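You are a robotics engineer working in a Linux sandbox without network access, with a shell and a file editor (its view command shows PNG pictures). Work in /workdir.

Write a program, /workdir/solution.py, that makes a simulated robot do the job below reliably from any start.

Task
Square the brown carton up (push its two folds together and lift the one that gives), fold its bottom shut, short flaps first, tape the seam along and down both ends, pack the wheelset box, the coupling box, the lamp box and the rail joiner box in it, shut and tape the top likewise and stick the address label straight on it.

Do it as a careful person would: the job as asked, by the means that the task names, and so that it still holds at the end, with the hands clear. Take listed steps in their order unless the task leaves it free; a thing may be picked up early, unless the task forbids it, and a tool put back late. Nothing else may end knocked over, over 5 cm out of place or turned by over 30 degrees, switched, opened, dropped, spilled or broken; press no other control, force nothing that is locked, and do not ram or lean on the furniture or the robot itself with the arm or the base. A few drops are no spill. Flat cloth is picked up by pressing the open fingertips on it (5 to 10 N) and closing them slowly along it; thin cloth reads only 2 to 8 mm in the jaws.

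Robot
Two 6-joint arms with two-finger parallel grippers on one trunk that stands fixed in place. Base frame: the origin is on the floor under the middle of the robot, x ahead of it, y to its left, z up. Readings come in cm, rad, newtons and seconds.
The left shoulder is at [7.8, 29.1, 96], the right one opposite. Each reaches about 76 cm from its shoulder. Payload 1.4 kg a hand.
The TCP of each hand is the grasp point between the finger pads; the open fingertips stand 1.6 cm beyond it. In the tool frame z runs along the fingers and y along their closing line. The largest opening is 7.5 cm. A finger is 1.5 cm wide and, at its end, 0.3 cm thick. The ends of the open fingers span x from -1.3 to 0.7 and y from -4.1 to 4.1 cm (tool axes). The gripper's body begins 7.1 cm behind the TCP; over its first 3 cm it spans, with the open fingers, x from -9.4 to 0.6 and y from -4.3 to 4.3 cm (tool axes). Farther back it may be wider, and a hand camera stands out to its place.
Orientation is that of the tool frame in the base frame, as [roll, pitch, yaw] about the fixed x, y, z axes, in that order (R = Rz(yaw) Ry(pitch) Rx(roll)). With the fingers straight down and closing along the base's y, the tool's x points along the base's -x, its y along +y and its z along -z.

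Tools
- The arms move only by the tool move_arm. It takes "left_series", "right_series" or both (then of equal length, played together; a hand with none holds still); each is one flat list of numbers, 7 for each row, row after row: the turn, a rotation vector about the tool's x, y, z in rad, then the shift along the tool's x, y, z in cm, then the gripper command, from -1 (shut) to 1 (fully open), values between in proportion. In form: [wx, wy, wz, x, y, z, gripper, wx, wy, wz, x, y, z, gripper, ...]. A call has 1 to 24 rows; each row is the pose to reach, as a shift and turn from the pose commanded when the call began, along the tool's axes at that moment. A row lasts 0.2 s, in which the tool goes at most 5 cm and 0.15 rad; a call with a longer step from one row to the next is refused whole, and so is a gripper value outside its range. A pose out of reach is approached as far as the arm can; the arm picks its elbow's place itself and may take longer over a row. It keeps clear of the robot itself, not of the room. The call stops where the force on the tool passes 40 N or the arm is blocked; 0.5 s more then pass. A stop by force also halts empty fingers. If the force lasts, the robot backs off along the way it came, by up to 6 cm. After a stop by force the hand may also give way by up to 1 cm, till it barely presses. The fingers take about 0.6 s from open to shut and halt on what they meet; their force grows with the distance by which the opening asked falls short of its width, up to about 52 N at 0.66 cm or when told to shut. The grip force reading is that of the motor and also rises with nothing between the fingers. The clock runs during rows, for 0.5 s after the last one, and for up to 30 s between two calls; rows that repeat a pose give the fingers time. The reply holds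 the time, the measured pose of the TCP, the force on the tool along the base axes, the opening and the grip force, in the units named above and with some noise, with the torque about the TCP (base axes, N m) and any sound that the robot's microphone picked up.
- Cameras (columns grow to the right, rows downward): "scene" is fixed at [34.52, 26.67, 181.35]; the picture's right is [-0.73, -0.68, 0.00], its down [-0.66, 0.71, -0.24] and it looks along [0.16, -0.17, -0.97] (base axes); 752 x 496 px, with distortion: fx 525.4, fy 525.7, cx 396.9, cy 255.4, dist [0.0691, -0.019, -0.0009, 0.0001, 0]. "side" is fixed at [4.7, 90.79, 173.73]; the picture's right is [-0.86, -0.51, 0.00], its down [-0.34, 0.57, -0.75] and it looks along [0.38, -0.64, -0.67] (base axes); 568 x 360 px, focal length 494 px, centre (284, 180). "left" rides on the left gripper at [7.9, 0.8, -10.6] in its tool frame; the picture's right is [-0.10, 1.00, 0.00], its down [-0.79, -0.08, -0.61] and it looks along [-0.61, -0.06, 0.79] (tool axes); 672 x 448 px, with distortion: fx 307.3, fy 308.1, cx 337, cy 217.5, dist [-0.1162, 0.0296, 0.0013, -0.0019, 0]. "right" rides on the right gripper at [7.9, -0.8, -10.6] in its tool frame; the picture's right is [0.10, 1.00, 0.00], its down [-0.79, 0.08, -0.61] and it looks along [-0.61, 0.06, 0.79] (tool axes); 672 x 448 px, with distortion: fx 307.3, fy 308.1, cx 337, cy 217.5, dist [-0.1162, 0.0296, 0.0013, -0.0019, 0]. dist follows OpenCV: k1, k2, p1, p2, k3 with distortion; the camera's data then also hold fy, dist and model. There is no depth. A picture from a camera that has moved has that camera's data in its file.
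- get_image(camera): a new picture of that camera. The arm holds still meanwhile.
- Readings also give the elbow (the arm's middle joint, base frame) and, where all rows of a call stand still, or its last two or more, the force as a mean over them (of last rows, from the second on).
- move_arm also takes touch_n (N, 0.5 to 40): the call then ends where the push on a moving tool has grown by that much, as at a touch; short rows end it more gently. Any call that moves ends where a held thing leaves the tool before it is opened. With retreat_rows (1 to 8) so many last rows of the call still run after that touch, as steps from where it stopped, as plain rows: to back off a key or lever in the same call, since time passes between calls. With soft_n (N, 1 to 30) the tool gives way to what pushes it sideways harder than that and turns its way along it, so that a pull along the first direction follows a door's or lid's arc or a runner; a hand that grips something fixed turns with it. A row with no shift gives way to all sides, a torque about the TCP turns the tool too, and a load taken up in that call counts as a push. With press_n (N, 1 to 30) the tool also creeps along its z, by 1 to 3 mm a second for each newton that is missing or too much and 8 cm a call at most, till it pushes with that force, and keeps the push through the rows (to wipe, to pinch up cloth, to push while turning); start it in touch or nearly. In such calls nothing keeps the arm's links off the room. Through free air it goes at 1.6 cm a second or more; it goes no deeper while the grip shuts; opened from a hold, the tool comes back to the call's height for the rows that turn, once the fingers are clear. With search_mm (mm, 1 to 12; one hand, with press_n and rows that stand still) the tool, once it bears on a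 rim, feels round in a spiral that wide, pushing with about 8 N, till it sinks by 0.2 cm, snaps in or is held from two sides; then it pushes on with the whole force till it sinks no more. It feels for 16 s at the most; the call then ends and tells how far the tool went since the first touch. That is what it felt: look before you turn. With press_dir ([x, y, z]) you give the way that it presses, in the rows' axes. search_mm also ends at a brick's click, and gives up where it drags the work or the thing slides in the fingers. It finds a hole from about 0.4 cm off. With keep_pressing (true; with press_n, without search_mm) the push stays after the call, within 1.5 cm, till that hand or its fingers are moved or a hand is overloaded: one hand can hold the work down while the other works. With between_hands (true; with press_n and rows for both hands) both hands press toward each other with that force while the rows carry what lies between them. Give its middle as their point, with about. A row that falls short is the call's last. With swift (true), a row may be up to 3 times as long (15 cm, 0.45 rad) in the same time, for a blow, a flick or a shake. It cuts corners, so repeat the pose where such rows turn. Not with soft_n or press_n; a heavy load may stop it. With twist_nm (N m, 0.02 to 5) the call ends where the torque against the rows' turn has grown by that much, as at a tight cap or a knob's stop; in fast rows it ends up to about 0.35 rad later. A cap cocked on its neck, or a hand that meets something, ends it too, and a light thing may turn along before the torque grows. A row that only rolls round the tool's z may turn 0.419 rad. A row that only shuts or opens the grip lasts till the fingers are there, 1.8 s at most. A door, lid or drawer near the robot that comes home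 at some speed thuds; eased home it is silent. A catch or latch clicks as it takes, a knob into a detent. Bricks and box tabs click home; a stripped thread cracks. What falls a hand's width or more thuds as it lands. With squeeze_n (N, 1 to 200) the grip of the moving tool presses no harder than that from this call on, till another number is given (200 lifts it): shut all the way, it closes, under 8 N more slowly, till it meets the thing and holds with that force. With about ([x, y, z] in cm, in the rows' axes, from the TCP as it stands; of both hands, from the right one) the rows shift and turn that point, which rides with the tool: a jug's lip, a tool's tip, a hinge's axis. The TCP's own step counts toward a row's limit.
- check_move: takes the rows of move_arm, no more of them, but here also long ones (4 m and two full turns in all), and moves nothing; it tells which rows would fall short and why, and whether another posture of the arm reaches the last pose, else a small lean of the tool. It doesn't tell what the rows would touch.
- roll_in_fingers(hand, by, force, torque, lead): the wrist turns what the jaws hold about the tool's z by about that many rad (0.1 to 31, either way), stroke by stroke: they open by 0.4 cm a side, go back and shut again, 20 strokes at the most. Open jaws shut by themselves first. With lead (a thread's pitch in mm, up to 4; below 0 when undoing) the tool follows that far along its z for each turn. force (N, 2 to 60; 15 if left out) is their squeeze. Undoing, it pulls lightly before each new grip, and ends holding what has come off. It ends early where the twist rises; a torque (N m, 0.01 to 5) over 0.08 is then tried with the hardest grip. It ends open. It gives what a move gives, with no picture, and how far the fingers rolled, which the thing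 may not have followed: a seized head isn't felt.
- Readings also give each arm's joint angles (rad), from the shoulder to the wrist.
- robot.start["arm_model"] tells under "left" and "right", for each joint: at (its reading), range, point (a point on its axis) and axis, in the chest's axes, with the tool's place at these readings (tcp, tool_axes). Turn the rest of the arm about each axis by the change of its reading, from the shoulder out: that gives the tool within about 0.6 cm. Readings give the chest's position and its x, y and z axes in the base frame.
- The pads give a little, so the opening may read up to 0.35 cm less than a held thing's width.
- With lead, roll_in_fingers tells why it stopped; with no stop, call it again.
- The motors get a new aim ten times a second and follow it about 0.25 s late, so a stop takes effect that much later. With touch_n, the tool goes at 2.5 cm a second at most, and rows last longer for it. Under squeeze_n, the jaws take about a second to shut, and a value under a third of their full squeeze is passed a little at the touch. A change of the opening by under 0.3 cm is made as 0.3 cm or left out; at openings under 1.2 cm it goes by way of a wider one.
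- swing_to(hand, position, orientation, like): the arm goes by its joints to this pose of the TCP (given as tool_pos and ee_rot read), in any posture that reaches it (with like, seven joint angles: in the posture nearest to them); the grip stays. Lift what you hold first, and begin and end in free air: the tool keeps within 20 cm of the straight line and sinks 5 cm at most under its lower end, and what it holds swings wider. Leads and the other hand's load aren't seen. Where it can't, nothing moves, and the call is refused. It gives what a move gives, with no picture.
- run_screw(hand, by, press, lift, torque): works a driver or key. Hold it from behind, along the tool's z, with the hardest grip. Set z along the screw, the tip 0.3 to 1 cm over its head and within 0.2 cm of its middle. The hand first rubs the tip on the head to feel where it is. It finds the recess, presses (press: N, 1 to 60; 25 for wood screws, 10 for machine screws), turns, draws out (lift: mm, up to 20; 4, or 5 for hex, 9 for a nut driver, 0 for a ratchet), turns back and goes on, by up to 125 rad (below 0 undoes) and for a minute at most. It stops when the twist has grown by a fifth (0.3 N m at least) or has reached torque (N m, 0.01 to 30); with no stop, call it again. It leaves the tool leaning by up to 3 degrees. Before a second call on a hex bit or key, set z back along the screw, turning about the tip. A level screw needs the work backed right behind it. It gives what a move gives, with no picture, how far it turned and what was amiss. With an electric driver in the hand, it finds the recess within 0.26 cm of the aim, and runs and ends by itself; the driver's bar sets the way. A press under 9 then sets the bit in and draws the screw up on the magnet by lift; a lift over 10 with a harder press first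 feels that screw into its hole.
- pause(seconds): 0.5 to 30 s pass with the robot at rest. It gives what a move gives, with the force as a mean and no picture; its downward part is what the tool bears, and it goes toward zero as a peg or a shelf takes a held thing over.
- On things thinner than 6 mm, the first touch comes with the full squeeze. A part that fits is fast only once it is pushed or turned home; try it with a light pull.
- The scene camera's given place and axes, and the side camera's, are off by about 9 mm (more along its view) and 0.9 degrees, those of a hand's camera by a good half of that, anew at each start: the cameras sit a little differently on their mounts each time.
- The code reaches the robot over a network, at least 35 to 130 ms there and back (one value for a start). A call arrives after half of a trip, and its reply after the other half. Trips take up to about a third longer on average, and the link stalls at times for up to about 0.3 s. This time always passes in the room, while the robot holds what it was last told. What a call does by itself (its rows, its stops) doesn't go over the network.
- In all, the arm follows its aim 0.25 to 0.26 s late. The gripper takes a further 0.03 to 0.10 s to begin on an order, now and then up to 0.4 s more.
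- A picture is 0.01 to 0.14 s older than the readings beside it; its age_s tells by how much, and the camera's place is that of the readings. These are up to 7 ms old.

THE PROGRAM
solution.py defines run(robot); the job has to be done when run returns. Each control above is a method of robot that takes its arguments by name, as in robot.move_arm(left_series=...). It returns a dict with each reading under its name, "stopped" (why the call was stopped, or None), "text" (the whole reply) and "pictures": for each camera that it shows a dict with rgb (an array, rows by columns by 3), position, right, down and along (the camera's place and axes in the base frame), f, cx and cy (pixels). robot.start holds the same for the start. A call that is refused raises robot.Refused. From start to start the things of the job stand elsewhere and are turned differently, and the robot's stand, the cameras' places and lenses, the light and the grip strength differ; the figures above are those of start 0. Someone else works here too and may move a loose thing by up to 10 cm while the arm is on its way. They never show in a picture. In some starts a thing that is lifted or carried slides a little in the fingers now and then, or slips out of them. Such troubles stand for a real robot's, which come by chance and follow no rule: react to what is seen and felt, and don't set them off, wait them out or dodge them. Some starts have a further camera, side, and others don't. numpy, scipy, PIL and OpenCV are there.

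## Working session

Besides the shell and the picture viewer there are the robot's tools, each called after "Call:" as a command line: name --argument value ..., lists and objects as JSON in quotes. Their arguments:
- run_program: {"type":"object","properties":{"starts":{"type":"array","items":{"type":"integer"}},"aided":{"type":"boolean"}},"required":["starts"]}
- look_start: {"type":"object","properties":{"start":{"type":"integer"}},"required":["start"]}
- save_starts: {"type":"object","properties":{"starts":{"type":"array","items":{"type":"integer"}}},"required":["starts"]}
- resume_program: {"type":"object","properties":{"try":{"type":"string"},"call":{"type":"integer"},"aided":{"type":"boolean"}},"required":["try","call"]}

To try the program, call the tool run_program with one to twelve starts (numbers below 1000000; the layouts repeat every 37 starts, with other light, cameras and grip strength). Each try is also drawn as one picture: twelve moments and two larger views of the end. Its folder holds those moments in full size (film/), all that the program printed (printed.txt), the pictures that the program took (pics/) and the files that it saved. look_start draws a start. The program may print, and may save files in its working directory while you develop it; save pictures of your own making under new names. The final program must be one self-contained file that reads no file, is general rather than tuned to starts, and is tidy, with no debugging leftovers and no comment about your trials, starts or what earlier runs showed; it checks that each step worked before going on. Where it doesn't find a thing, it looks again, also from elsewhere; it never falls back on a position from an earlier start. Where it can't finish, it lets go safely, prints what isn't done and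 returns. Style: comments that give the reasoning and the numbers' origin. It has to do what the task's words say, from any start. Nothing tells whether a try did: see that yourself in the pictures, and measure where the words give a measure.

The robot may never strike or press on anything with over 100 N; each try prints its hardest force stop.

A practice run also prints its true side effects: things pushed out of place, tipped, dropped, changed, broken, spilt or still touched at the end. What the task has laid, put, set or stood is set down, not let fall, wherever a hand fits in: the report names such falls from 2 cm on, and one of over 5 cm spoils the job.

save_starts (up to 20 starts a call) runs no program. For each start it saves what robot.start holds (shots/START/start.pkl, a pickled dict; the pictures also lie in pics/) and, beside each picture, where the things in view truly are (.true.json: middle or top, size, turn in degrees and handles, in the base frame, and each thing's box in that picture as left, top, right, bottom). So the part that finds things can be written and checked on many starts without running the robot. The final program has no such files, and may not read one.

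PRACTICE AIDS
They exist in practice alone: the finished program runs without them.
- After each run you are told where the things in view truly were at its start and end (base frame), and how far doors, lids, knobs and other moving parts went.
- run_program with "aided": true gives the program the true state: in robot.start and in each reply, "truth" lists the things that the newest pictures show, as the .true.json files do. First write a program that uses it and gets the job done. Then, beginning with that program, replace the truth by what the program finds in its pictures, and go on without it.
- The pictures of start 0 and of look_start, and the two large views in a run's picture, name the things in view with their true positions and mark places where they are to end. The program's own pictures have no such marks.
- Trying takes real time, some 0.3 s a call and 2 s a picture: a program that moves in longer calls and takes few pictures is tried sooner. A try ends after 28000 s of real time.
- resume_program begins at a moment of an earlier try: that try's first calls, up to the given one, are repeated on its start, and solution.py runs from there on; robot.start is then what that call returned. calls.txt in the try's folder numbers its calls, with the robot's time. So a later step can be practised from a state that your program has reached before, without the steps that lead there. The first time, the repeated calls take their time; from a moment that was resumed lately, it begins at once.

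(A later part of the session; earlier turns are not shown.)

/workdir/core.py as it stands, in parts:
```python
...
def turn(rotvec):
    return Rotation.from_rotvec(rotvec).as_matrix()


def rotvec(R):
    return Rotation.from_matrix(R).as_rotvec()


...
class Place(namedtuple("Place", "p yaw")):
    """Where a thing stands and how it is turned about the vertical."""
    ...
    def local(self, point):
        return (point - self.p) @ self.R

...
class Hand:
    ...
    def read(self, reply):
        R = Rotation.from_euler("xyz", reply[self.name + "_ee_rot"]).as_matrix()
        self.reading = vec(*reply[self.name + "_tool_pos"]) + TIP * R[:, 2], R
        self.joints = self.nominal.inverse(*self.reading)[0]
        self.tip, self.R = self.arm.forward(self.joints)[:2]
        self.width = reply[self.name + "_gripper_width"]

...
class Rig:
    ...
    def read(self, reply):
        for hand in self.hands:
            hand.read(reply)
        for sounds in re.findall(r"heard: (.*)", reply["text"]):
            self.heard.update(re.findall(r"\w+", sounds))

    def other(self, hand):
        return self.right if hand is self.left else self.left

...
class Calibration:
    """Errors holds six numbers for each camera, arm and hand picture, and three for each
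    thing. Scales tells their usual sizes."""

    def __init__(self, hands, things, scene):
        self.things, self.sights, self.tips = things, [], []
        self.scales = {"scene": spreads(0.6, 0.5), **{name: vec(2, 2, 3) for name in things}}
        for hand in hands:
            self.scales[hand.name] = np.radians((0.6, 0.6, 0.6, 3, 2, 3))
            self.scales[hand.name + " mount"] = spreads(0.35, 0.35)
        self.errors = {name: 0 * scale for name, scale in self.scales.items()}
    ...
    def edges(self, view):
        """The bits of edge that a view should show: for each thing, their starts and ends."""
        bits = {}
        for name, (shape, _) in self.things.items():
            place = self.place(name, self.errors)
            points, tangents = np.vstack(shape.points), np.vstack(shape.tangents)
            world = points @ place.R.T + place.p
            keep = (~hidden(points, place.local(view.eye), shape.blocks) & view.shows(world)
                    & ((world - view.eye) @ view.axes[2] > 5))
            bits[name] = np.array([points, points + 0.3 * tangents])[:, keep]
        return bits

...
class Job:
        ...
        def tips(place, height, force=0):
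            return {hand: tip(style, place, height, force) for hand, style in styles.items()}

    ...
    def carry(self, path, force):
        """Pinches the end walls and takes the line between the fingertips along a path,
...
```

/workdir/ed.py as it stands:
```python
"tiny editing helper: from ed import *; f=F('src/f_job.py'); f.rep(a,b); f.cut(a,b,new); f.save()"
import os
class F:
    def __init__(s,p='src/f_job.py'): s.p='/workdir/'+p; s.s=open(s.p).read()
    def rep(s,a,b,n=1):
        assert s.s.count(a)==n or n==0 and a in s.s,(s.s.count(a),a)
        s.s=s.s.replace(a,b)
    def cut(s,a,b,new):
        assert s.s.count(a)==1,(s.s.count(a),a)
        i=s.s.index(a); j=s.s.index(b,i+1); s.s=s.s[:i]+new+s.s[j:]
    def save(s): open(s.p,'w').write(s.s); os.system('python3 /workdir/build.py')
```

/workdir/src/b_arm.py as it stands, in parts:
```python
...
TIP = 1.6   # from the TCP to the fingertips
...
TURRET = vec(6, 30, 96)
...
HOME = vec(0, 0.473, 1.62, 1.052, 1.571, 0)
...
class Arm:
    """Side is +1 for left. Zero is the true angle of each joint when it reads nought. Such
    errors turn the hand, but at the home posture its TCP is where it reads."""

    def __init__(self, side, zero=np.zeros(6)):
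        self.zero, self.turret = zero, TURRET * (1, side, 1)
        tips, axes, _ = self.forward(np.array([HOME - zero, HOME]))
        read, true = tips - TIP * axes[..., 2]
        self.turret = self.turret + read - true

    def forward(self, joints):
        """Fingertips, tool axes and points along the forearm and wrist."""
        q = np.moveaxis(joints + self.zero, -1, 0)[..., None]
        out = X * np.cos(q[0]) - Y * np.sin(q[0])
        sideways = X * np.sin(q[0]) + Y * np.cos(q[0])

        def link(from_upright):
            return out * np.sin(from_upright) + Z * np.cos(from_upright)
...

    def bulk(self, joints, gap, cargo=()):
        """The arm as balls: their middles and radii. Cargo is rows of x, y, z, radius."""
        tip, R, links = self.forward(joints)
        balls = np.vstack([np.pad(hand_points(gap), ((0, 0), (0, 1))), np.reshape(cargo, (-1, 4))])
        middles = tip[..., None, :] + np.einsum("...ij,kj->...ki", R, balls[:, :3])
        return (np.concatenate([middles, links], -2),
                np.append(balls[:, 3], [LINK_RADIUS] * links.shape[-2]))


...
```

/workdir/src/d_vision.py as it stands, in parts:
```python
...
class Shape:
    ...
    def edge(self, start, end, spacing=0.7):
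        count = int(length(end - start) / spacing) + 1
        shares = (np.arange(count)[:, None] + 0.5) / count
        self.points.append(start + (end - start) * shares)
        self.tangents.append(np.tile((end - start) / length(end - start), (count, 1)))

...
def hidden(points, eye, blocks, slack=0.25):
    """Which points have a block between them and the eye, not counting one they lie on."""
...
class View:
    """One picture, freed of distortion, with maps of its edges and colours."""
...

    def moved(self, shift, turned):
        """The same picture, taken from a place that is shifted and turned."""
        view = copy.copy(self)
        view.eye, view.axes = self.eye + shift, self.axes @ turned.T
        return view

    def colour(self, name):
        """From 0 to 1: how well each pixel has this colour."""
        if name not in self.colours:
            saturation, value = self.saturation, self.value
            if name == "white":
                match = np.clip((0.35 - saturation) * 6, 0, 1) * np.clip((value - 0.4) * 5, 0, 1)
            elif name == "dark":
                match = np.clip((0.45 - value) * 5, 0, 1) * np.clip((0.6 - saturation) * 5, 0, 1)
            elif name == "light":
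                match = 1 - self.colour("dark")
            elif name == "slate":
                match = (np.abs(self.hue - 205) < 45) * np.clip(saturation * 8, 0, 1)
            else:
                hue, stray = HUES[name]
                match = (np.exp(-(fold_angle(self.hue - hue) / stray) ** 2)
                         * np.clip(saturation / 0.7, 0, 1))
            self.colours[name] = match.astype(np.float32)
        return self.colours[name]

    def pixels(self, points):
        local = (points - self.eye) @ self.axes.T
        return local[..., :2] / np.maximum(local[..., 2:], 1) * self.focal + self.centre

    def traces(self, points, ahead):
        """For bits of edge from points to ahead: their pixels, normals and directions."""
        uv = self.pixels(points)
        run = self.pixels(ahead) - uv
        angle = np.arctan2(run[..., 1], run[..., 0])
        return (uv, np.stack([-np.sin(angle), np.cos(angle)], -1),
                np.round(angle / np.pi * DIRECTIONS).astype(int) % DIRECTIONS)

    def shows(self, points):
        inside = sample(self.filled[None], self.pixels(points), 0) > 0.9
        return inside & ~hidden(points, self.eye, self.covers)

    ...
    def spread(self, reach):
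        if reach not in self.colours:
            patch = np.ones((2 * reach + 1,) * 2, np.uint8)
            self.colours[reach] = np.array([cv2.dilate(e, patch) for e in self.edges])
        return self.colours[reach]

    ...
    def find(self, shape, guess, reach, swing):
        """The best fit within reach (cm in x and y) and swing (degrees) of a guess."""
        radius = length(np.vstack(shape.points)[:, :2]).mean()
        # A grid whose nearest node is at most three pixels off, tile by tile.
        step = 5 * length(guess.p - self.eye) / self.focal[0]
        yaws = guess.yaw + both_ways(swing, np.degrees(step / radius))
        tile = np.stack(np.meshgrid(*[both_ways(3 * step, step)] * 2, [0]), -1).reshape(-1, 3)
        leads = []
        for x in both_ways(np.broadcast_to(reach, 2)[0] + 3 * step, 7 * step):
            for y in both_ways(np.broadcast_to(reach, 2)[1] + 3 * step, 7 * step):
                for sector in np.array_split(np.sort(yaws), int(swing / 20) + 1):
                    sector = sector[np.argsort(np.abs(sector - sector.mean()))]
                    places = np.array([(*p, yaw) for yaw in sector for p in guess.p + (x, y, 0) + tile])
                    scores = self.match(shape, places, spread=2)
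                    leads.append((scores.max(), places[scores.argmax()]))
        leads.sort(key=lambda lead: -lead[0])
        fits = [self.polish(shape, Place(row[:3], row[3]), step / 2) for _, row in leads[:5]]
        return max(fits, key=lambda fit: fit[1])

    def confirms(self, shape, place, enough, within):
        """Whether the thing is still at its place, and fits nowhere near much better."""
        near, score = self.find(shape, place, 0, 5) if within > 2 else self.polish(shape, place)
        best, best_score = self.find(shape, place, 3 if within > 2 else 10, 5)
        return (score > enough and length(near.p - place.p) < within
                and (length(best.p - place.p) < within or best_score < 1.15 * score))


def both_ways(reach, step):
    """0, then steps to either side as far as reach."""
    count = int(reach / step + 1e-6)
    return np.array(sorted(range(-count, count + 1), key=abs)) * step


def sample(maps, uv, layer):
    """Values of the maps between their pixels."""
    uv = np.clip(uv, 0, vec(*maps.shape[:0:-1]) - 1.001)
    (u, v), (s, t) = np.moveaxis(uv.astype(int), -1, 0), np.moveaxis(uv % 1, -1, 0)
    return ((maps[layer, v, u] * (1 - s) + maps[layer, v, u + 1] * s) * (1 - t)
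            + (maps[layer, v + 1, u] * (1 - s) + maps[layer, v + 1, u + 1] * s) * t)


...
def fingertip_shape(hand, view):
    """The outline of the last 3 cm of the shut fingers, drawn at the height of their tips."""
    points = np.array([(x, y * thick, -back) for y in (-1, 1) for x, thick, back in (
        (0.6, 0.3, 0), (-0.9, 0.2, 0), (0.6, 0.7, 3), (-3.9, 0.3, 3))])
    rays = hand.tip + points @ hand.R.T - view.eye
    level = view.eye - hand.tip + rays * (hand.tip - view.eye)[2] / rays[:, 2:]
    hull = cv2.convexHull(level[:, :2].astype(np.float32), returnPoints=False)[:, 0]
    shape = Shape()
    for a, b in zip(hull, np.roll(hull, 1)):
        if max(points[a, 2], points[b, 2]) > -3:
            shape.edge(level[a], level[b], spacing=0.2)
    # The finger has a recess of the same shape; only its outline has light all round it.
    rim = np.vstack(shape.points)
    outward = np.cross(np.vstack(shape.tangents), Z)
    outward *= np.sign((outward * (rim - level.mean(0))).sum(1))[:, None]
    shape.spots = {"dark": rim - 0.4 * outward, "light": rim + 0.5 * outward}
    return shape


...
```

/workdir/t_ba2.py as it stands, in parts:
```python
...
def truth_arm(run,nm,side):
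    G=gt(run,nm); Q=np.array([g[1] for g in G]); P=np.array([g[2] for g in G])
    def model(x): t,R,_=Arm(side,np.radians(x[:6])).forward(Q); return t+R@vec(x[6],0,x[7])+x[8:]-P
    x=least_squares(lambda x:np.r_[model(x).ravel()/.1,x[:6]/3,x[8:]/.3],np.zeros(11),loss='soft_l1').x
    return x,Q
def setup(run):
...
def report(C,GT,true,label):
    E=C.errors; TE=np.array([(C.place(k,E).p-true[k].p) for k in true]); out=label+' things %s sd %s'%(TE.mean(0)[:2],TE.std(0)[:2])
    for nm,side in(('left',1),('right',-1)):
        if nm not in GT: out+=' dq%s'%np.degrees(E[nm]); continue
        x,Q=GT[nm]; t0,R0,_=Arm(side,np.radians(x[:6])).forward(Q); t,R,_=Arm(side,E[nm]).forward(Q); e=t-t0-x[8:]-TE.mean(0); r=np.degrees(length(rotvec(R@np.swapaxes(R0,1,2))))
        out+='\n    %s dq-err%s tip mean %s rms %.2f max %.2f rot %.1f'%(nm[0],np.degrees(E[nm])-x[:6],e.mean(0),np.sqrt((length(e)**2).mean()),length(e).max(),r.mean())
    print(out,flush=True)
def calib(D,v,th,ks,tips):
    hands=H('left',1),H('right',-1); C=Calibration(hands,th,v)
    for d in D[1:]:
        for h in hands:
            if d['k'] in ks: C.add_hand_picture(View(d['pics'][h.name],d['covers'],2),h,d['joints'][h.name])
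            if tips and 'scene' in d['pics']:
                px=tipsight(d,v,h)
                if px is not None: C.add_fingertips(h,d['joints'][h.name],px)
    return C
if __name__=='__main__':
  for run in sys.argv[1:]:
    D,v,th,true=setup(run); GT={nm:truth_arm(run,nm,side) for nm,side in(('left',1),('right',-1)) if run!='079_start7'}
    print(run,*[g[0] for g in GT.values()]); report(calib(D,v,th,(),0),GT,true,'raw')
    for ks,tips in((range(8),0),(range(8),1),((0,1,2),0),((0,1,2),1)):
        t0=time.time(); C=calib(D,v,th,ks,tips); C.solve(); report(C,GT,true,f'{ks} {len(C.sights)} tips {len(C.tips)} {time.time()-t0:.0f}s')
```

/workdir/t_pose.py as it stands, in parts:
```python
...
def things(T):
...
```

View /workdir/v/m.png

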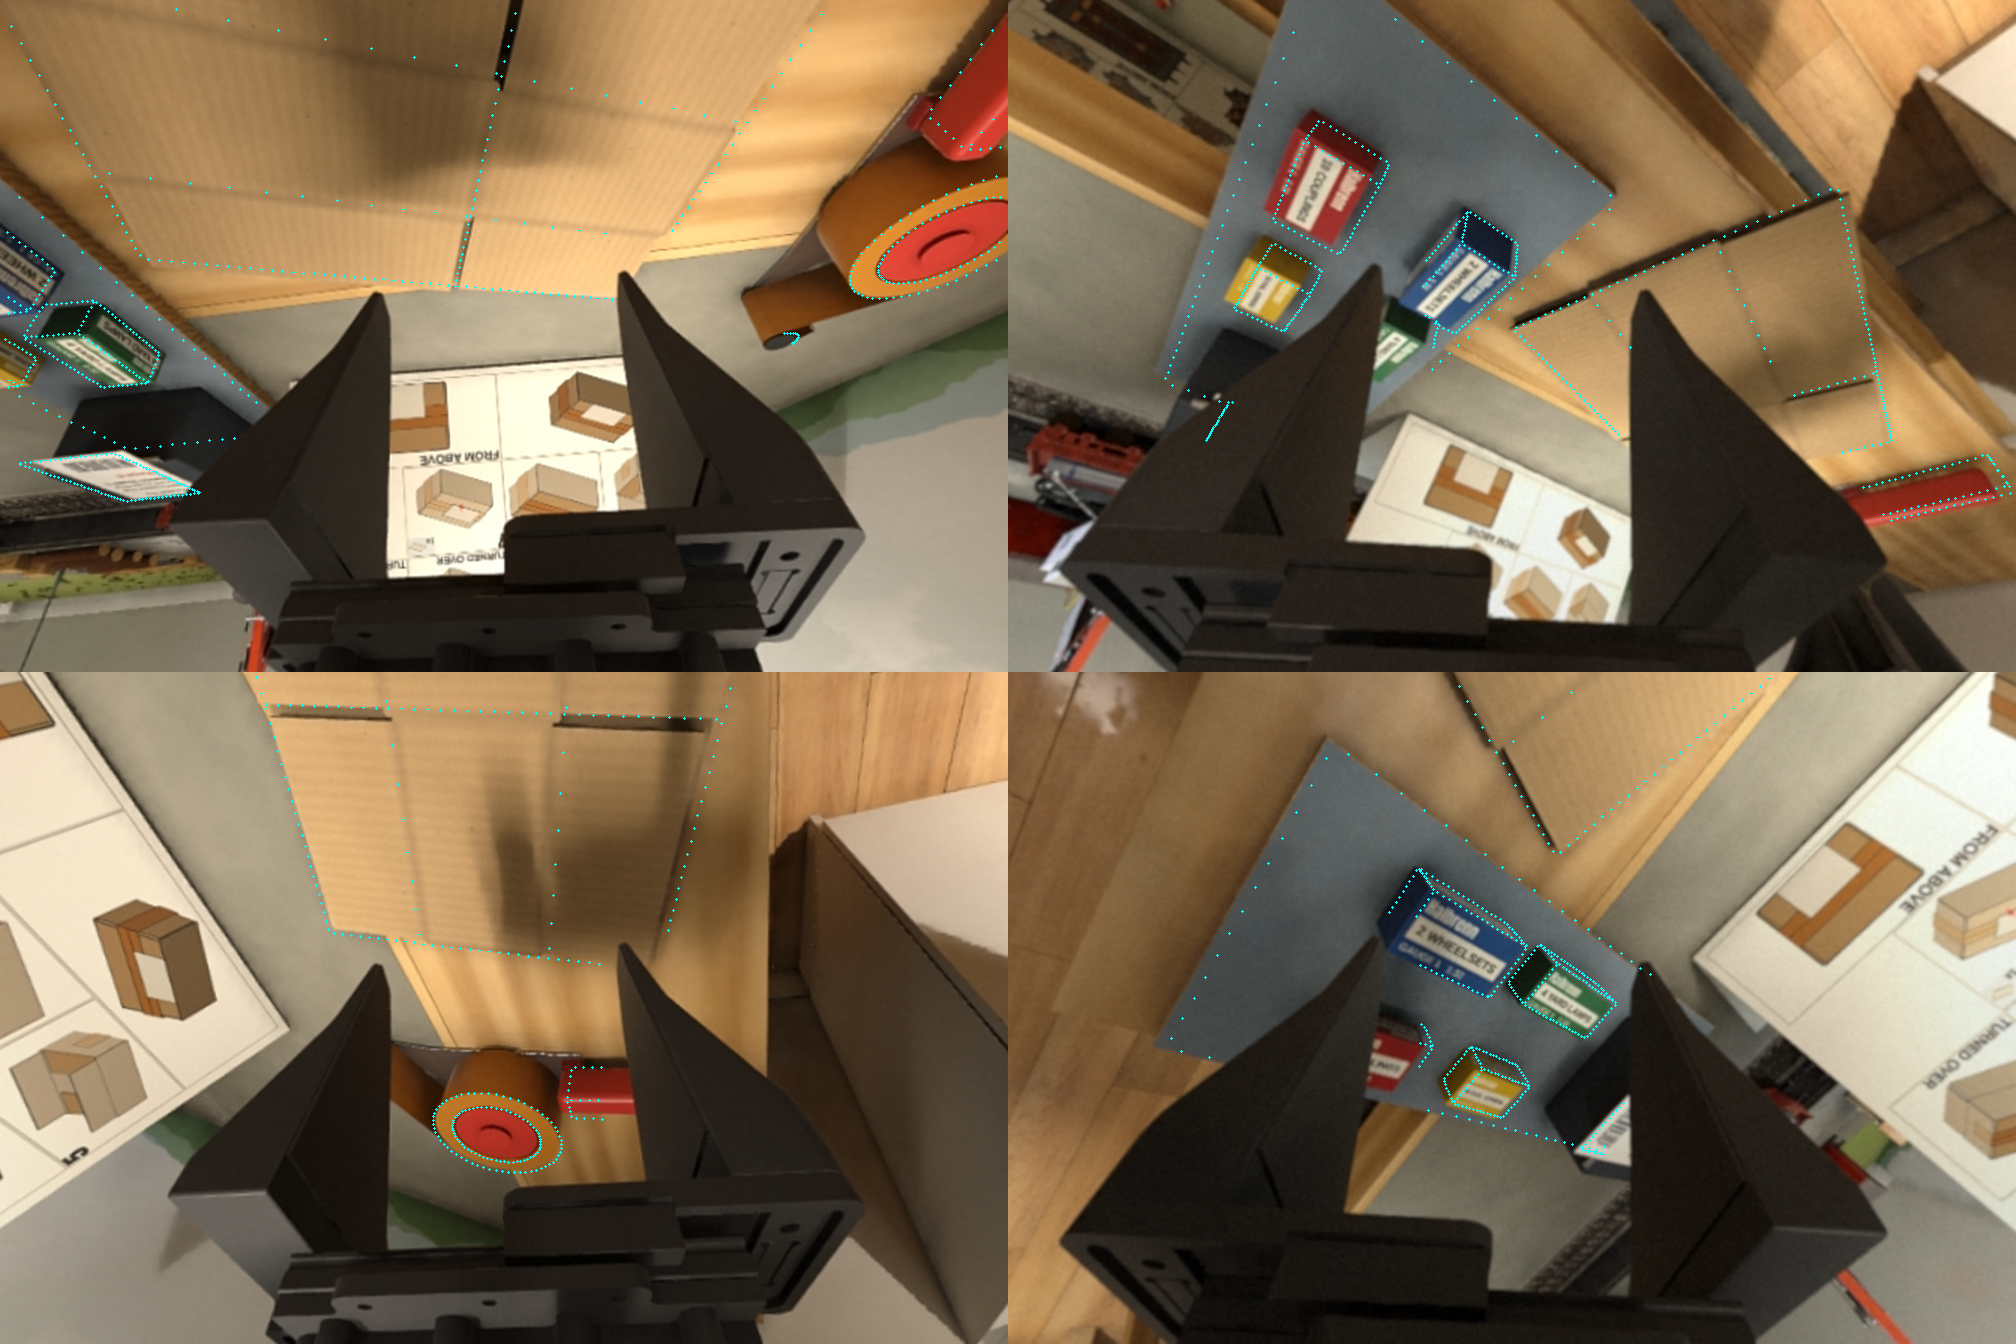

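```bash
cd /workdir && cat > src/e_calib.py <<'E'


# ---------------------------------------------------------------------------------------
# Calibrating. The joints' zeros are off by up to 5 degrees, the cameras by up to one.
# The things on the bench have known sizes and heights, and all three cameras see them:
# least squares finds the errors with which all the pictures agree.
# ---------------------------------------------------------------------------------------

def spreads(shift, angle):
    return np.append([shift] * 3, [np.radians(angle)] * 3)


class Calibration:
    """Errors holds six numbers for each camera, arm and hand picture, and three for each
    thing; scales holds their usual sizes. A sight gives a view as it is under some errors."""

    def __init__(self, hands, things, scene):
        self.things, self.tips = things, []
        self.scales = {"scene": spreads(0.6, 0.55), **{name: vec(3, 3, 3) for name in things}}
        for hand in hands:
            self.scales[hand.name] = np.radians((0.6, 0.6, 0.6, 3, 2, 3))
            self.scales[hand.name, "camera"] = spreads(0.35, 0.35)
        self.errors = {name: 0 * scale for name, scale in self.scales.items()}
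        self.sights = [lambda errors: scene.moved(errors["scene"])]

    def place(self, name, errors):
        place, (x, y, yaw) = self.things[name][1], errors[name]
        return Place(place.p + (x, y, 0), place.yaw + yaw)

    def edges(self, view):
        """The bits of edge that a view should show: for each thing, their starts and ends."""
        bits = {}
        for name, (shape, _) in self.things.items():
            place = self.place(name, self.errors)
            points, tangents = np.vstack(shape.points), np.vstack(shape.tangents)
            world = points @ place.R.T + place.p
            keep = (~hidden(points, place.local(view.eye), shape.blocks) & view.shows(world)
                    & ((world - view.eye) @ view.axes[2] > 5))
            bits[name] = np.array([points, points + 0.3 * tangents])[:, keep]
        return bits

    def placed(self, bits, errors):
        places = {name: self.place(name, errors) for name in bits}
        return np.concatenate([bits[name] @ place.R.T + place.p for name, place in places.items()], 1)

    def add_fingertips(self, view, hand):
        """From a scene picture. The fingers are told by being grey and new since the first
        picture, as their brightness depends on the light."""
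        first = self.sights[0](self.errors)
        change = cv2.GaussianBlur(np.log((view.rgb + 15.0) / (first.rgb + 15.0)), (0, 0), 0.8)
        finger = np.clip(np.abs(change).max(-1) * 5 - 0.5, 0, 1) * np.clip((0.4 - view.saturation) * 6, 0, 1)
        view.colours.update(finger=finger, beside=1 - finger)
        place, score = view.find(fingertip_shape(hand, view), Place(hand.tip, 0), 4.5, 0)
        if score > 0.8:
            self.tips.append((hand, hand.joints, view.pixels(place.p)))

    def add_hand_picture(self, view, hand):
        """The joints' play moves each picture a little more. To begin with, it takes up the
        whole turn that brings the things' edges onto those in the picture."""
        key, joints = len(self.sights), hand.joints
        self.scales[key] = spreads(0.12, 0.3)
        self.errors[key] = np.zeros(6)

        def sight(errors):
            arm = Arm(hand.side, errors[hand.name])
            return arm.carry(view, joints, errors[hand.name, "camera"]).moved(errors[key])

        def score(play):
            uv, _, direction = guess.moved(play).traces(*bits)
            return sample(guess.spread(2), uv, direction).mean()

        guess = sight(self.errors)
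        bits = self.placed(self.edges(guess), self.errors)
        if bits.shape[1] > 100:
            turns = np.stack(np.meshgrid(both_ways(8, 1), both_ways(8, 1), both_ways(8, 2)), -1).reshape(-1, 3)
            self.errors[key] = max(np.pad(np.radians(turns) @ guess.axes, ((0, 0), (3, 0))), key=score)
        self.sights.append(sight)

    def edge_misses(self, sight, reach):
        """Looks across each bit of edge for the picture's edge. Gives a function that tells,
        for any errors, by how much the two miss each other."""
        view = sight(self.errors)
        bits = self.edges(view)
        uv, normals, direction = view.traces(*self.placed(bits, self.errors))
        offsets = both_ways(reach, 0.25)[:, None]
        values = sample(view.edges, uv + offsets[..., None] * normals, direction) - 0.1 * (offsets / reach) ** 2
        offsets = offsets[values.argmax(0)]
        found = uv + offsets * normals
        # Neighbouring bits share their errors, so each counts as if it were 3 pixels off.
        # One that lies far off has likely found another edge.
        weights = np.clip(values.max(0) / 0.4, 0, 1) / 3 / np.hypot(1, 2.5 * offsets[:, 0] / reach)
        return lambda errors: weights * (
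            (sight(errors).pixels(self.placed(bits, errors)[0]) - found) * normals).sum(1)

    def tip_misses(self, errors):
        view = self.sights[0](errors)
        return np.ravel([view.pixels(Arm(hand.side, errors[hand.name]).forward(joints)[0]) - pixel
                         for hand, joints, pixel in self.tips])

    def solve(self):
        scales = np.concatenate(list(self.scales.values()))
        cuts = np.cumsum([len(scale) for scale in self.scales.values()])[:-1]
        plays = 6 * (len(self.sights) - 1)

        def unpacked(x):
            return dict(zip(self.scales, np.split(x * scales, cuts)))

        def misses(x):
            errors = unpacked(x)
            return np.concatenate([x] + [term(errors) for term in terms])

        x = np.concatenate(list(self.errors.values())) / scales
        for reach, patience in zip((4, 4, 3, 3, 3, 2, 2, 2), (30, 10, 5, 3, 2, 2, 2, 2)):
            terms = [self.edge_misses(sight, reach) for sight in self.sights] + [self.tip_misses]
            now = misses(x)
            slopes = np.array([misses(x + 0.01 * step) - now for step in np.eye(len(x))]).T / 0.01
            # A match that stays far off is likely false, and counts less and less.
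            weights = 1 / np.hypot(1, now / patience)
            weights[:len(x) - plays] = 1
            x = x - np.linalg.lstsq(slopes * weights[:, None], now * weights, rcond=None)[0]
            self.errors = unpacked(x)
E
cat > /tmp/e4.py <<'E'
from ed import *
f=F('src/d_vision.py')
f.cut('    def moved(self, shift, turned):','    def colour(','''    def moved(self, error):
        """The same picture from a camera that is shifted and turned by these six numbers."""
        view = copy.copy(self)
        view.eye, view.axes = self.eye + error[:3], self.axes @ turn(error[3:]).T
        return view

''')
f.rep('''            elif name == "light":
                match = 1 - self.colour("dark")
''','')
f.rep('{"dark": rim - 0.4 * outward, "light": rim + 0.5 * outward}','{"finger": rim - 0.4 * outward, "beside": rim + 0.5 * outward}')
f.rep("only its outline has light all round it","only its outline has no finger beside it")
f.cut('''        tile = np.stack(''','''        leads.sort''','''        tile = np.stack(np.meshgrid(*[both_ways(3 * step, step)] * 2, [0]), -1).reshape(-1, 3)
        leads, reach = [], np.broadcast_to(reach, 2) + step / 2
        for x in both_ways(reach[0] + 3 * step, 7 * step):
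            for y in both_ways(reach[1] + 3 * step, 7 * step):
                nodes = [node for node in tile + (x, y, 0) if (np.abs(node[:2]) < reach + 1e-3).all()]
                for sector in np.array_split(np.sort(yaws), int(swing / 20) + 1):
                    sector = sector[np.argsort(np.abs(sector - sector.mean()))]
                    places = np.array([(*guess.p + node, yaw) for yaw in sector for node in nodes])
                    scores = self.match(shape, places, spread=2)
                    leads.append((scores.max(), places[scores.argmax()]))
''')
f.rep('self.find(shape, place, 0, 5) if within > 2','self.find(shape, place, 2.5, 5) if within > 2')
f.rep('self.find(shape, place, 3 if within > 2 else 10, 5)','self.find(shape, place, 8 if within > 2 else 12, 5)')
f.save()
f=F('src/b_arm.py')
f.rep('''        self.zero, self.turret = zero, TURRET * (1, side, 1)
''','''        self.side, self.zero, self.turret = side, zero, TURRET * (1, side, 1)
''')
f.rep('''    def bulk(self, joints, gap, cargo=()):''','''    def carry(self, view, joints, mount):
        """A view of the hand's camera, put where this arm and the error of its mount have it."""
        (read_tip, read_R, _), (tip, R, _) = Arm(self.side).forward(joints), self.forward(joints)
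        eye = tip + R @ ((view.eye - read_tip) @ read_R + mount[:3])
        return view.moved(np.append(eye - view.eye, rotvec(R @ turn(mount[3:]) @ read_R.T)))

    def bulk(self, joints, gap, cargo=()):''')
f.save()
E
python3 /tmp/e4.py
python3 - <<'E'
s=open('/workdir/t_ba2.py').read()
i=s.index('def calib'); s=s[:i]+'''def calib(D,v,th,ks,tips):
    hands=H('left',1),H('right',-1); C=Calibration(hands,th,v)
    def at(h,d): h.tip,h.R,h.width=d['hands'][h.name]; h.joints=d['joints'][h.name]; return h
    for d in D[1:]:
        if tips and 'scene' in d['pics']:
            for h in hands: C.add_fingertips(View(d['pics']['scene']),at(h,d))
    C.solve()
    for d in D[1:]:
        for h in hands:
            if d['k'] in ks: C.add_hand_picture(View(d['pics'][h.name],d['covers'],2),at(h,d))
    if ks: C.solve()
    return C
if __name__=='__main__':
  for run in sys.argv[1:]:
    D,v,th,true=setup(run); GT={nm:truth_arm(run,nm,side) for nm,side in(('left',1),('right',-1)) if run!='079_start7'}
    print(run)
    for ks,tips in(((),1),(range(8),1),((0,1,2),1),((3,4,5),1),((0,6,7),1)):
        t0=time.time(); C=calib(D,v,th,ks,tips); report(C,GT,true,f'{ks} tips {len(C.tips)} miss {np.abs(C.tip_misses(C.errors)).max():.1f} {time.time()-t0:.0f}s play %s'%np.array([np.abs(C.errors[k]/C.scales[k]).max() for k in C.errors if isinstance(k,int)]).round().astype(int))
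'''
open('/workdir/t_ba2.py','w').write(s)
E
export OMP_NUM_THREADS=1; (python3 t_ba2.py 079_start5 079_start20 > /tmp/a.txt 2>&1 &  python3 t_ba2.py 079_start22 079_start7 > /tmp/b.txt 2>&1; wait; cat /tmp/a.txt /tmp/b.txt)
```

```text
079_start5
() tips 6 miss 0.7 2s play [] things [-0.04  0.03] sd [0.09 0.09]
    l dq-err[-0.47 -0.12  0.09 -0.98 -1.05  2.06] tip mean [0.02 0.05 0.34] rms 0.47 max 0.70 rot 2.5
    r dq-err[-0.17 -1.07 -0.27  0.37  1.48 -0.63] tip mean [-0.03 -0.15  0.25] rms 0.40 max 0.82 rot 1.8
range(0, 8) tips 6 miss 2.3 21s play [0 0 0 0 0 1 1 0 0 1 1 0 0 0 0 1] things [0.36 0.17] sd [0.11 0.1 ]
    l dq-err[-0.57  0.42 -0.15 -0.53  0.37 -0.24] tip mean [-0.18 -0.18  0.09] rms 0.31 max 0.46 rot 0.8
    r dq-err[ 0.22 -1.06  0.08 -0.21  0.31  0.58] tip mean [-0.1  -0.17  0.22] rms 0.34 max 0.63 rot 1.4
(0, 1, 2) tips 6 miss 2.0 8s play [1 1 0 0 0 1] things [0.22 0.08] sd [0.1  0.06]
    l dq-err[-0.63  0.19 -0.21 -0.28 -0.11 -0.62] tip mean [-0.11 -0.1   0.1 ] rms 0.22 max 0.35 rot 0.5
    r dq-err[ 0.08 -1.09  0.12 -0.01  0.57  0.22] tip mean [-0.03 -0.13  0.18] rms 0.27 max 0.55 rot 1.2
(3, 4, 5) tips 6 miss 1.8 8s play [1 0 0 1 0 0] things [0.37 0.07] sd [0.09 0.11]
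    l dq-err[-0.45  0.16 -0.17 -0.54  0.35 -0.02] tip mean [-0.25 -0.09  0.14] rms 0.33 max 0.49 rot 0.9
    r dq-err[ 0.18 -1.24 -0.06 -0.05  0.4   0.75] tip mean [-0.17 -0.06  0.25] rms 0.36 max 0.69 rot 1.7
(0, 6, 7) tips 6 miss 2.1 7s play [1 1 0 1 0 1] things [0.39 0.16] sd [0.11 0.11]
    l dq-err[-0.66  0.22 -0.25 -0.32  0.2  -0.41] tip mean [-0.26 -0.17  0.1 ] rms 0.35 max 0.50 rot 0.7
    r dq-err[ 0.26 -0.99 -0.15 -0.15  0.42  0.49] tip mean [-0.16 -0.14  0.26] rms 0.38 max 0.70 rot 1.5
079_start20
() tips 6 miss 0.9 2s play [] things [ 0.68 -0.24] sd [0.13 0.16]
    l dq-err[-0.18  0.18 -0.45  1.96 -0.34  2.84] tip mean [-0.45  0.32 -0.22] rms 0.71 max 1.09 rot 3.7
    r dq-err[ 0.43 -0.53  0.03  2.37  1.25 -1.85] tip mean [-0.25 -0.21 -0.48] rms 0.73 max 1.12 rot 3.3
range(0, 8) tips 6 miss 2.6 21s play [1 1 0 0 1 0 0 1 0 1 1 1 0 0 0 0] things [0.29 0.17] sd [0.12 0.15]
    l dq-err[-0.38  0.18 -0.71 -0.23  0.1  -0.1 ] tip mean [-0.28 -0.2   0.2 ] rms 0.44 max 0.61 rot 0.9
    r dq-err[ 0.4  -0.48  0.41 -0.58  0.48  0.68] tip mean [-0.1  -0.16  0.15] rms 0.28 max 0.45 rot 0.9
(0, 1, 2) tips 6 miss 2.0 8s play [0 1 0 0 0 0] things [0.14 0.08] sd [0.14 0.15]
    l dq-err[-0.29  0.29 -0.6  -0.33 -0.21 -0.67] tip mean [-0.12 -0.13  0.2 ] rms 0.32 max 0.50 rot 0.9
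    r dq-err[ 0.53 -0.49  0.41 -0.5   1.28  0.67] tip mean [-0.03 -0.14  0.18] rms 0.31 max 0.63 rot 1.3
(3, 4, 5) tips 6 miss 2.4 8s play [1 1 0 1 0 1] things [0.26 0.27] sd [0.14 0.19]
    l dq-err[-0.25  0.33 -0.58 -0.54  0.25  0.3 ] tip mean [-0.24 -0.28  0.22] rms 0.48 max 0.71 rot 0.9
    r dq-err[ 0.34 -0.39  0.5  -0.46  0.38  0.65] tip mean [-0.03 -0.28  0.07] rms 0.31 max 0.44 rot 0.7
(0, 6, 7) tips 6 miss 2.2 8s play [1 1 0 0 0 0] things [0.12 0.13] sd [0.18 0.14]
    l dq-err[-0.31  0.47 -0.61 -0.   -0.38 -0.21] tip mean [-0.05 -0.16  0.13] rms 0.25 max 0.35 rot 0.3
    r dq-err[ 0.48 -0.66  0.34 -0.65  1.24  0.19] tip mean [-0.09 -0.18  0.28] rms 0.42 max 0.76 rot 1.4
079_start22
() tips 6 miss 1.2 2s play [] things [0.75 0.08] sd [0.13 0.08]
    l dq-err[-1.45 -0.42 -0.09 -1.07  2.32  5.73] tip mean [-0.68  0.28  0.26] rms 0.99 max 1.90 rot 7.4
    r dq-err[ 0.49 -0.48  0.05  0.89  0.05 -0.73] tip mean [-0.28 -0.37 -0.26] rms 0.57 max 0.73 rot 1.3
range(0, 8) tips 6 miss 4.5 21s play [1 0 0 0 0 0 4 1 0 0 1 0 0 0 0 0] things [0.35 0.03] sd [0.08 0.09]
    l dq-err[-1.05  0.09 -0.22 -0.54  0.01 -0.93] tip mean [-0.3  -0.03  0.16] rms 0.43 max 0.81 rot 1.0
    r dq-err[ 0.68 -0.56  0.41 -0.48  0.41  1.77] tip mean [-0.01 -0.13  0.03] rms 0.22 max 0.42 rot 1.6
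(0, 1, 2) tips 6 miss 4.1 8s play [1 0 0 0 0 0] things [0.39 0.01] sd [0.09 0.08]
    l dq-err[-1.06 -0.23 -0.39 -0.39  0.03 -1.03] tip mean [-0.4  -0.02  0.19] rms 0.52 max 0.94 rot 1.4
    r dq-err[ 0.8  -0.51  0.29 -0.42  0.6   1.95] tip mean [-0.04 -0.11  0.05] rms 0.24 max 0.45 rot 1.7
(3, 4, 5) tips 6 miss 4.2 8s play [4 1 1 0 1 0] things [ 0.36 -0.02] sd [0.11 0.1 ]
    l dq-err[-1.28  0.07 -0.12 -0.34  0.19 -1.3 ] tip mean [-0.27  0.02  0.08] rms 0.40 max 0.89 rot 1.1
    r dq-err[ 0.71 -0.39  0.38 -0.32  0.56  1.83] tip mean [-0.   -0.1  -0.03] rms 0.20 max 0.38 rot 1.5
(0, 6, 7) tips 6 miss 3.8 8s play [ 2  1  0  0 12  1] things [ 0.26 -0.06] sd [0.14 0.09]
    l dq-err[-1.12 -0.2  -0.24 -0.32 -0.31 -0.59] tip mean [-0.25  0.08  0.18] rms 0.39 max 0.77 rot 1.1
    r dq-err[ 0.72 -0.28  0.53 -0.75  0.61  1.08] tip mean [ 0.09 -0.07  0.05] rms 0.22 max 0.40 rot 1.0
079_start7
() tips 6 miss 0.7 2s play [] things [-0.15  0.44] sd [0.14 0.08] dq[-0.26 -0.04 -0.02 -1.86 -0.78  0.18] dq[ 0.03 -0.07  0.2  -0.94  1.22  0.84]
range(0, 8) tips 6 miss 1.3 22s play [1 0 0 0 1 1 1 1 0 0 1 0 0 0 0 1] things [0.33 0.23] sd [0.12 0.14] dq[-0.46  0.27 -0.19 -0.32 -0.61 -3.02] dq[ 0.43 -0.41  0.61 -0.45  0.53  0.91]
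(0, 1, 2) tips 6 miss 1.2 8s play [1 1 0 0 0 1] things [0.28 0.14] sd [0.12 0.13] dq[-0.4   0.37 -0.21 -0.39 -0.66 -3.22] dq[ 0.3  -0.07  0.63 -0.36  0.56  0.85]
(3, 4, 5) tips 6 miss 1.2 9s play [1 0 0 0 1 0] things [0.15 0.33] sd [0.09 0.15] dq[-0.24  0.45 -0.24 -0.85 -0.7  -2.9 ] dq[ 0.14 -0.23  0.34 -0.39  0.83  0.51]
(0, 6, 7) tips 6 miss 1.3 8s play [1 0 0 1 0 1] things [0.35 0.24] sd [0.11 0.15] dq[-0.39  0.39 -0.28 -0.46 -0.5  -2.94] dq[ 0.49  0.01  0.44 -0.73  0.57  0.77]
```

```bash
cd /workdir && cat > t_ba3.py <<'E'
from t_ba2 import *
from PIL import Image,ImageDraw
ims=[]
for run in sys.argv[1:]:
    D,v,th,true=setup(run); GT={nm:truth_arm(run,nm,side) for nm,side in(('left',1),('right',-1))}
    C=calib(D,v,th,(),1)
    for k in th: C.things[k]=th[k][0],true[k]; C.errors[k]=np.zeros(3); C.scales[k]=vec(.03,.03,.3)
    tips=C.tips; C.tips=[]; C.solve(); s=C.sights[0](C.errors); print(run,C.errors['scene']/C.scales['scene'])
    for i,(h,q,px) in enumerate(tips):
        x=GT[h.name][0]; t,R,_=Arm(h.side,np.radians(x[:6])).forward(q); t=t+x[8:]
        r=np.append((px-s.centre)/s.focal,1)@s.axes; p=s.eye+r*(t-s.eye)[2]/r[2]; print('  ',h.name,(p-t)[:2],'tool',(p-t)@R)
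        im=Image.fromarray(View(D[9+i//2]['pics']['scene']).rgb); c=px.round().astype(int); im=im.crop([*(c-25),*(c+25)]).resize((300,300),Image.LANCZOS); Dr=ImageDraw.Draw(im)
        for u,col in((px,'red'),(s.pixels(t),'cyan')): u=(u-c+25.5)*6; Dr.ellipse([*(u-3),*(u+3)],fill=col)
        ims.append(im)
m=Image.new('RGB',(1800,300*len(ims)//6))
for k,i in enumerate(ims): m.paste(i,(k%6*300,k//6*300))
m.save('v/m.png')
E
OMP_NUM_THREADS=1 python3 t_ba3.py 079_start5 079_start20 079_start22
```

```text
079_start5 [ 0.2   0.37 -2.19 -0.21 -0.11 -0.31]
   left [-0.19  0.23] tool [-0.17  0.09 -0.23]
   right [ 0.   -0.23] tool [-0.16 -0.06 -0.15]
   left [0.   0.48] tool [-0.31  0.13 -0.34]
   right [ 0.01 -0.27] tool [-0.06 -0.1  -0.24]
   left [-0.1   0.45] tool [-0.34  0.11 -0.29]
   right [ 0.02 -0.27] tool [-0.15 -0.09 -0.21]
079_start20 [-0.42  0.15  0.49  1.39  0.67  0.05]
   left [-0.25  0.19] tool [-0.12  0.11 -0.27]
   right [-0.12 -0.31] tool [-0.14 -0.11 -0.28]
   left [0.01 0.39] tool [-0.25  0.12 -0.28]
   right [ 0.07 -0.34] tool [-0.13 -0.12 -0.3 ]
   left [-0.19  0.39] tool [-0.24  0.14 -0.34]
   right [-0.11 -0.43] tool [-0.12 -0.16 -0.39]
079_start22 [-1.3  -0.94 -0.42 -0.95  1.91  0.17]
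   left [-1.07  0.93] tool [-0.61  0.55 -1.16]
   right [-0.05 -0.21] tool [-0.11 -0.08 -0.17]
   left [-0.01  0.2 ] tool [-0.11  0.07 -0.14]
   right [ 0.05 -0.42] tool [-0.12 -0.17 -0.37]
   left [-0.14  0.38] tool [-0.25  0.14 -0.29]
   right [ 0.08 -0.58] tool [-0.36 -0.21 -0.42]
```

View /workdir/v/m.png

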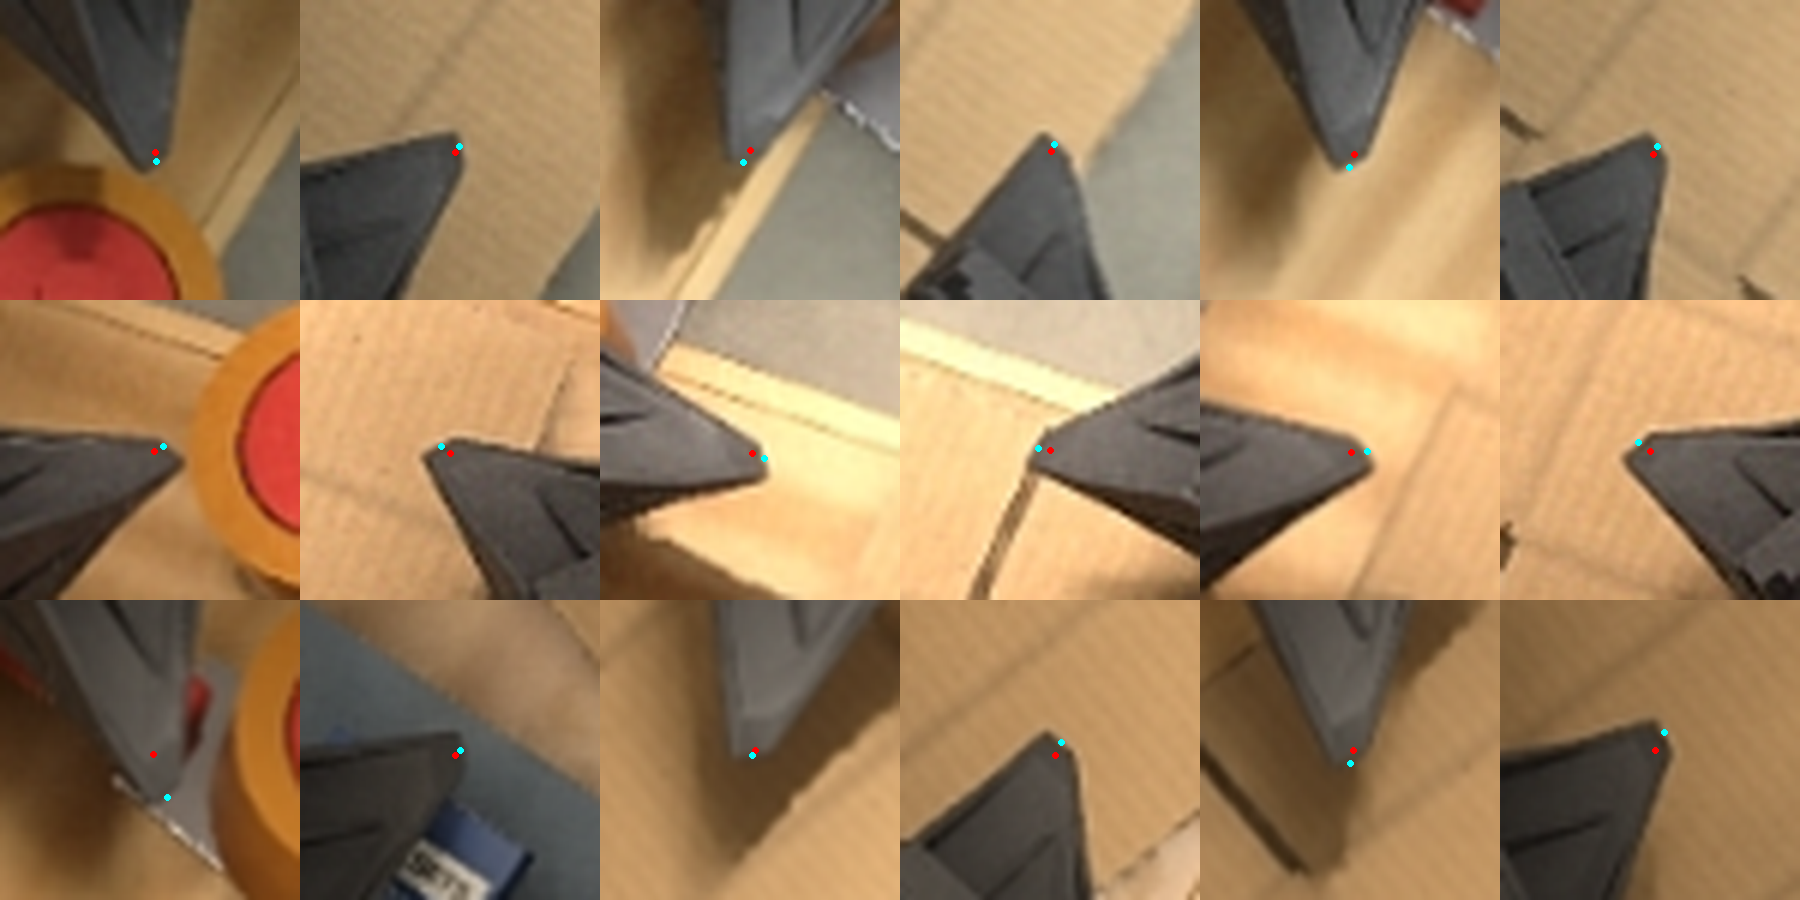

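```bash
cd /workdir && cat > /tmp/e5.py <<'E'
from ed import *
f=F('src/d_vision.py')
f.rep("(0.6, 0.3, 0), (-0.9, 0.2, 0), (0.6, 0.7, 3), (-3.9, 0.3, 3))","(0.4, 0.3, 0.3), (-1.1, 0.2, 0.3), (0.4, 0.7, 3.3), (-4.1, 0.3, 3.3))")
f.save()
f=F('src/b_arm.py')
f.rep('''    """Side is +1 for left. Zero is the true angle of each joint when it reads nought. Such
    errors turn the hand, but at the home posture its TCP is where it reads."""

    def __init__(self, side, zero=np.zeros(6)):
        self.side, self.zero, self.turret = side, zero, TURRET * (1, side, 1)
        tips, axes, _ = self.forward(np.array([HOME - zero, HOME]))
        read, true = tips - TIP * axes[..., 2]
        self.turret = self.turret + read - true
''','''    """Side is +1 for left. The errors are each joint's true angle when it reads nought, and
    then how far the TCP is from its reading at the home posture, which is next to nothing."""

    def __init__(self, side, errors=np.zeros(9)):
        self.side, self.zero, self.turret = side, errors[:6], TURRET * (1, side, 1)
        tips, axes, _ = self.forward(np.array([HOME - self.zero, HOME]))
        read, true = tips - TIP * axes[..., 2]
        self.turret = self.turret + read - true + errors[6:]
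''')
f.save()
f=F('src/e_calib.py')
f.rep('np.radians((0.6, 0.6, 0.6, 3, 2, 3))','np.append(np.radians((0.6, 0.6, 0.6, 3, 2, 3)), (0.2, 0.1, 0.1))')
f.rep("Errors holds six numbers for each camera, arm and hand picture, and three for each\n    thing; scales holds their usual sizes. A sight gives a view as it is under some errors.","Errors holds what is wrong with each camera, arm, hand picture and thing's place;\n    scales holds how much is usual. A sight gives a view as it is under some errors.")
f.save()
E
python3 /tmp/e5.py; sed -i 's/Arm(side,np.radians(x\[:6\]))/Arm(side,np.r_[np.radians(x[:6]),0,0,0])/g; s/np.degrees(E\[nm\])/np.degrees(E[nm][:6])/g; s/for ks,tips in(((),1),(range(8),1),((0,1,2),1),((3,4,5),1),((0,6,7),1))/for ks,tips in(((0,1,2),1),((0,1,2,7),1),((3,4,5,6),1))/' t_ba2.py
export OMP_NUM_THREADS=1; (python3 t_ba2.py 079_start5 079_start20 > /tmp/a.txt 2>&1 &  python3 t_ba2.py 079_start22 079_start7 > /tmp/b.txt 2>&1; wait; cat /tmp/a.txt /tmp/b.txt)
```

```text
079_start5
(0, 1, 2) tips 6 miss 0.6 9s play [0 1 0 0 0 1] things [0.18 0.04] sd [0.08 0.06]
    l dq-err[-0.31 -0.04 -0.05  0.02  0.16 -0.46] tip mean [-0.05 -0.01  0.07] rms 0.10 max 0.17 rot 0.4
    r dq-err[-0.36 -1.27 -0.26  0.38  0.03  0.15] tip mean [-0.15 -0.07  0.18] rms 0.31 max 0.62 rot 1.3
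(0, 1, 2, 7) tips 6 miss 0.7 11s play [0 1 0 1 0 2 0 1] things [0.2  0.07] sd [0.09 0.06]
    l dq-err[-0.33  0.09 -0.04 -0.01  0.21 -0.35] tip mean [-0.05 -0.05  0.07] rms 0.12 max 0.16 rot 0.4
    r dq-err[-0.26 -0.96 -0.33  0.23  0.13  0.07] tip mean [-0.13 -0.08  0.18] rms 0.28 max 0.57 rot 1.1
(3, 4, 5, 6) tips 6 miss 0.7 11s play [1 1 0 1 0 1 0 0] things [0.25 0.11] sd [0.09 0.08]
    l dq-err[-0.19  0.04 -0.06 -0.14  0.32  0.01] tip mean [-0.13 -0.09  0.08] rms 0.18 max 0.22 rot 0.5
    r dq-err[-0.19 -1.19 -0.39 -0.03  0.01  0.23] tip mean [-0.18 -0.06  0.3 ] rms 0.41 max 0.80 rot 1.7
079_start20
(0, 1, 2) tips 6 miss 1.1 8s play [1 1 0 0 0 0] things [ 0.22 -0.08] sd [0.14 0.08]
    l dq-err[ 0.06  0.02 -0.76  0.93  0.05 -0.91] tip mean [-0.16 -0.02  0.01] rms 0.21 max 0.34 rot 0.9
    r dq-err[ 0.11 -0.38  0.34 -0.57  0.28  0.42] tip mean [-0.08  0.08  0.11] rms 0.19 max 0.28 rot 0.8
(0, 1, 2, 7) tips 6 miss 1.0 11s play [1 1 0 0 0 0 1 1] things [ 0.17 -0.01] sd [0.16 0.06]
    l dq-err[ 0.04  0.23 -0.67  0.8  -0.13 -0.26] tip mean [-0.07 -0.05  0.03] rms 0.14 max 0.23 rot 0.4
    r dq-err[ 0.06 -0.41  0.33 -0.52  0.26  0.34] tip mean [-0.05  0.03  0.12] rms 0.17 max 0.27 rot 0.8
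(3, 4, 5, 6) tips 6 miss 1.1 12s play [2 0 0 0 1 0 0 0] things [ 0.24 -0.01] sd [0.13 0.12]
    l dq-err[ 0.13  0.1  -0.6   0.25  0.25  0.18] tip mean [-0.16 -0.04  0.09] rms 0.21 max 0.30 rot 0.3
    r dq-err[ 0.03 -0.49  0.25 -0.36  0.1   0.38] tip mean [-0.13  0.04  0.08] rms 0.18 max 0.29 rot 0.8
079_start22
(0, 1, 2) tips 6 miss 3.4 9s play [1 1 0 0 0 0] things [0.42 0.01] sd [0.1  0.07]
    l dq-err[-0.87 -0.43 -0.38 -0.01  0.22 -1.  ] tip mean [-0.37 -0.04  0.14] rms 0.46 max 0.81 rot 1.2
    r dq-err[ 0.38 -0.52  0.11 -0.29  0.08  1.71] tip mean [-0.07 -0.01 -0.02] rms 0.16 max 0.27 rot 1.8
(0, 1, 2, 7) tips 6 miss 3.5 11s play [1 0 0 0 0 0 0 0] things [0.41 0.01] sd [0.09 0.07]
    l dq-err[-0.86 -0.38 -0.32 -0.13  0.29 -0.89] tip mean [-0.35 -0.03  0.14] rms 0.44 max 0.79 rot 1.2
    r dq-err[ 0.4  -0.52  0.17 -0.38  0.08  1.65] tip mean [-0.05 -0.02 -0.  ] rms 0.16 max 0.24 rot 1.7
(3, 4, 5, 6) tips 6 miss 2.9 11s play [4 0 2 0 0 0 0 0] things [ 0.34 -0.03] sd [0.17 0.02]
    l dq-err[-1.04  0.15 -0.16 -0.5   0.8  -1.45] tip mean [-0.18  0.01  0.08] rms 0.38 max 0.86 rot 1.6
    r dq-err[ 0.28 -0.5   0.11 -0.05  0.21  1.28] tip mean [-0.02 -0.03 -0.07] rms 0.14 max 0.20 rot 1.3
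079_start7
(0, 1, 2) tips 6 miss 0.5 9s play [1 1 0 0 0 1] things [0.17 0.14] sd [0.1  0.06] dq[-0.02  0.09 -0.25  0.12 -0.38 -2.89] dq[-0.12 -0.05  0.35 -0.4   0.08  0.49]
(0, 1, 2, 7) tips 6 miss 0.5 11s play [1 0 1 0 0 1 0 1] things [0.2  0.16] sd [0.09 0.08] dq[-0.01  0.03 -0.32  0.21 -0.46 -2.83] dq[-0.06 -0.    0.37 -0.53  0.02  0.41]
(3, 4, 5, 6) tips 6 miss 0.7 12s play [1 0 0 0 0 0 0 0] things [0.09 0.25] sd [0.11 0.08] dq[ 0.01  0.21 -0.26 -0.08 -0.52 -2.86] dq[-0.15 -0.25  0.07 -0.31  0.44  0.29]
```

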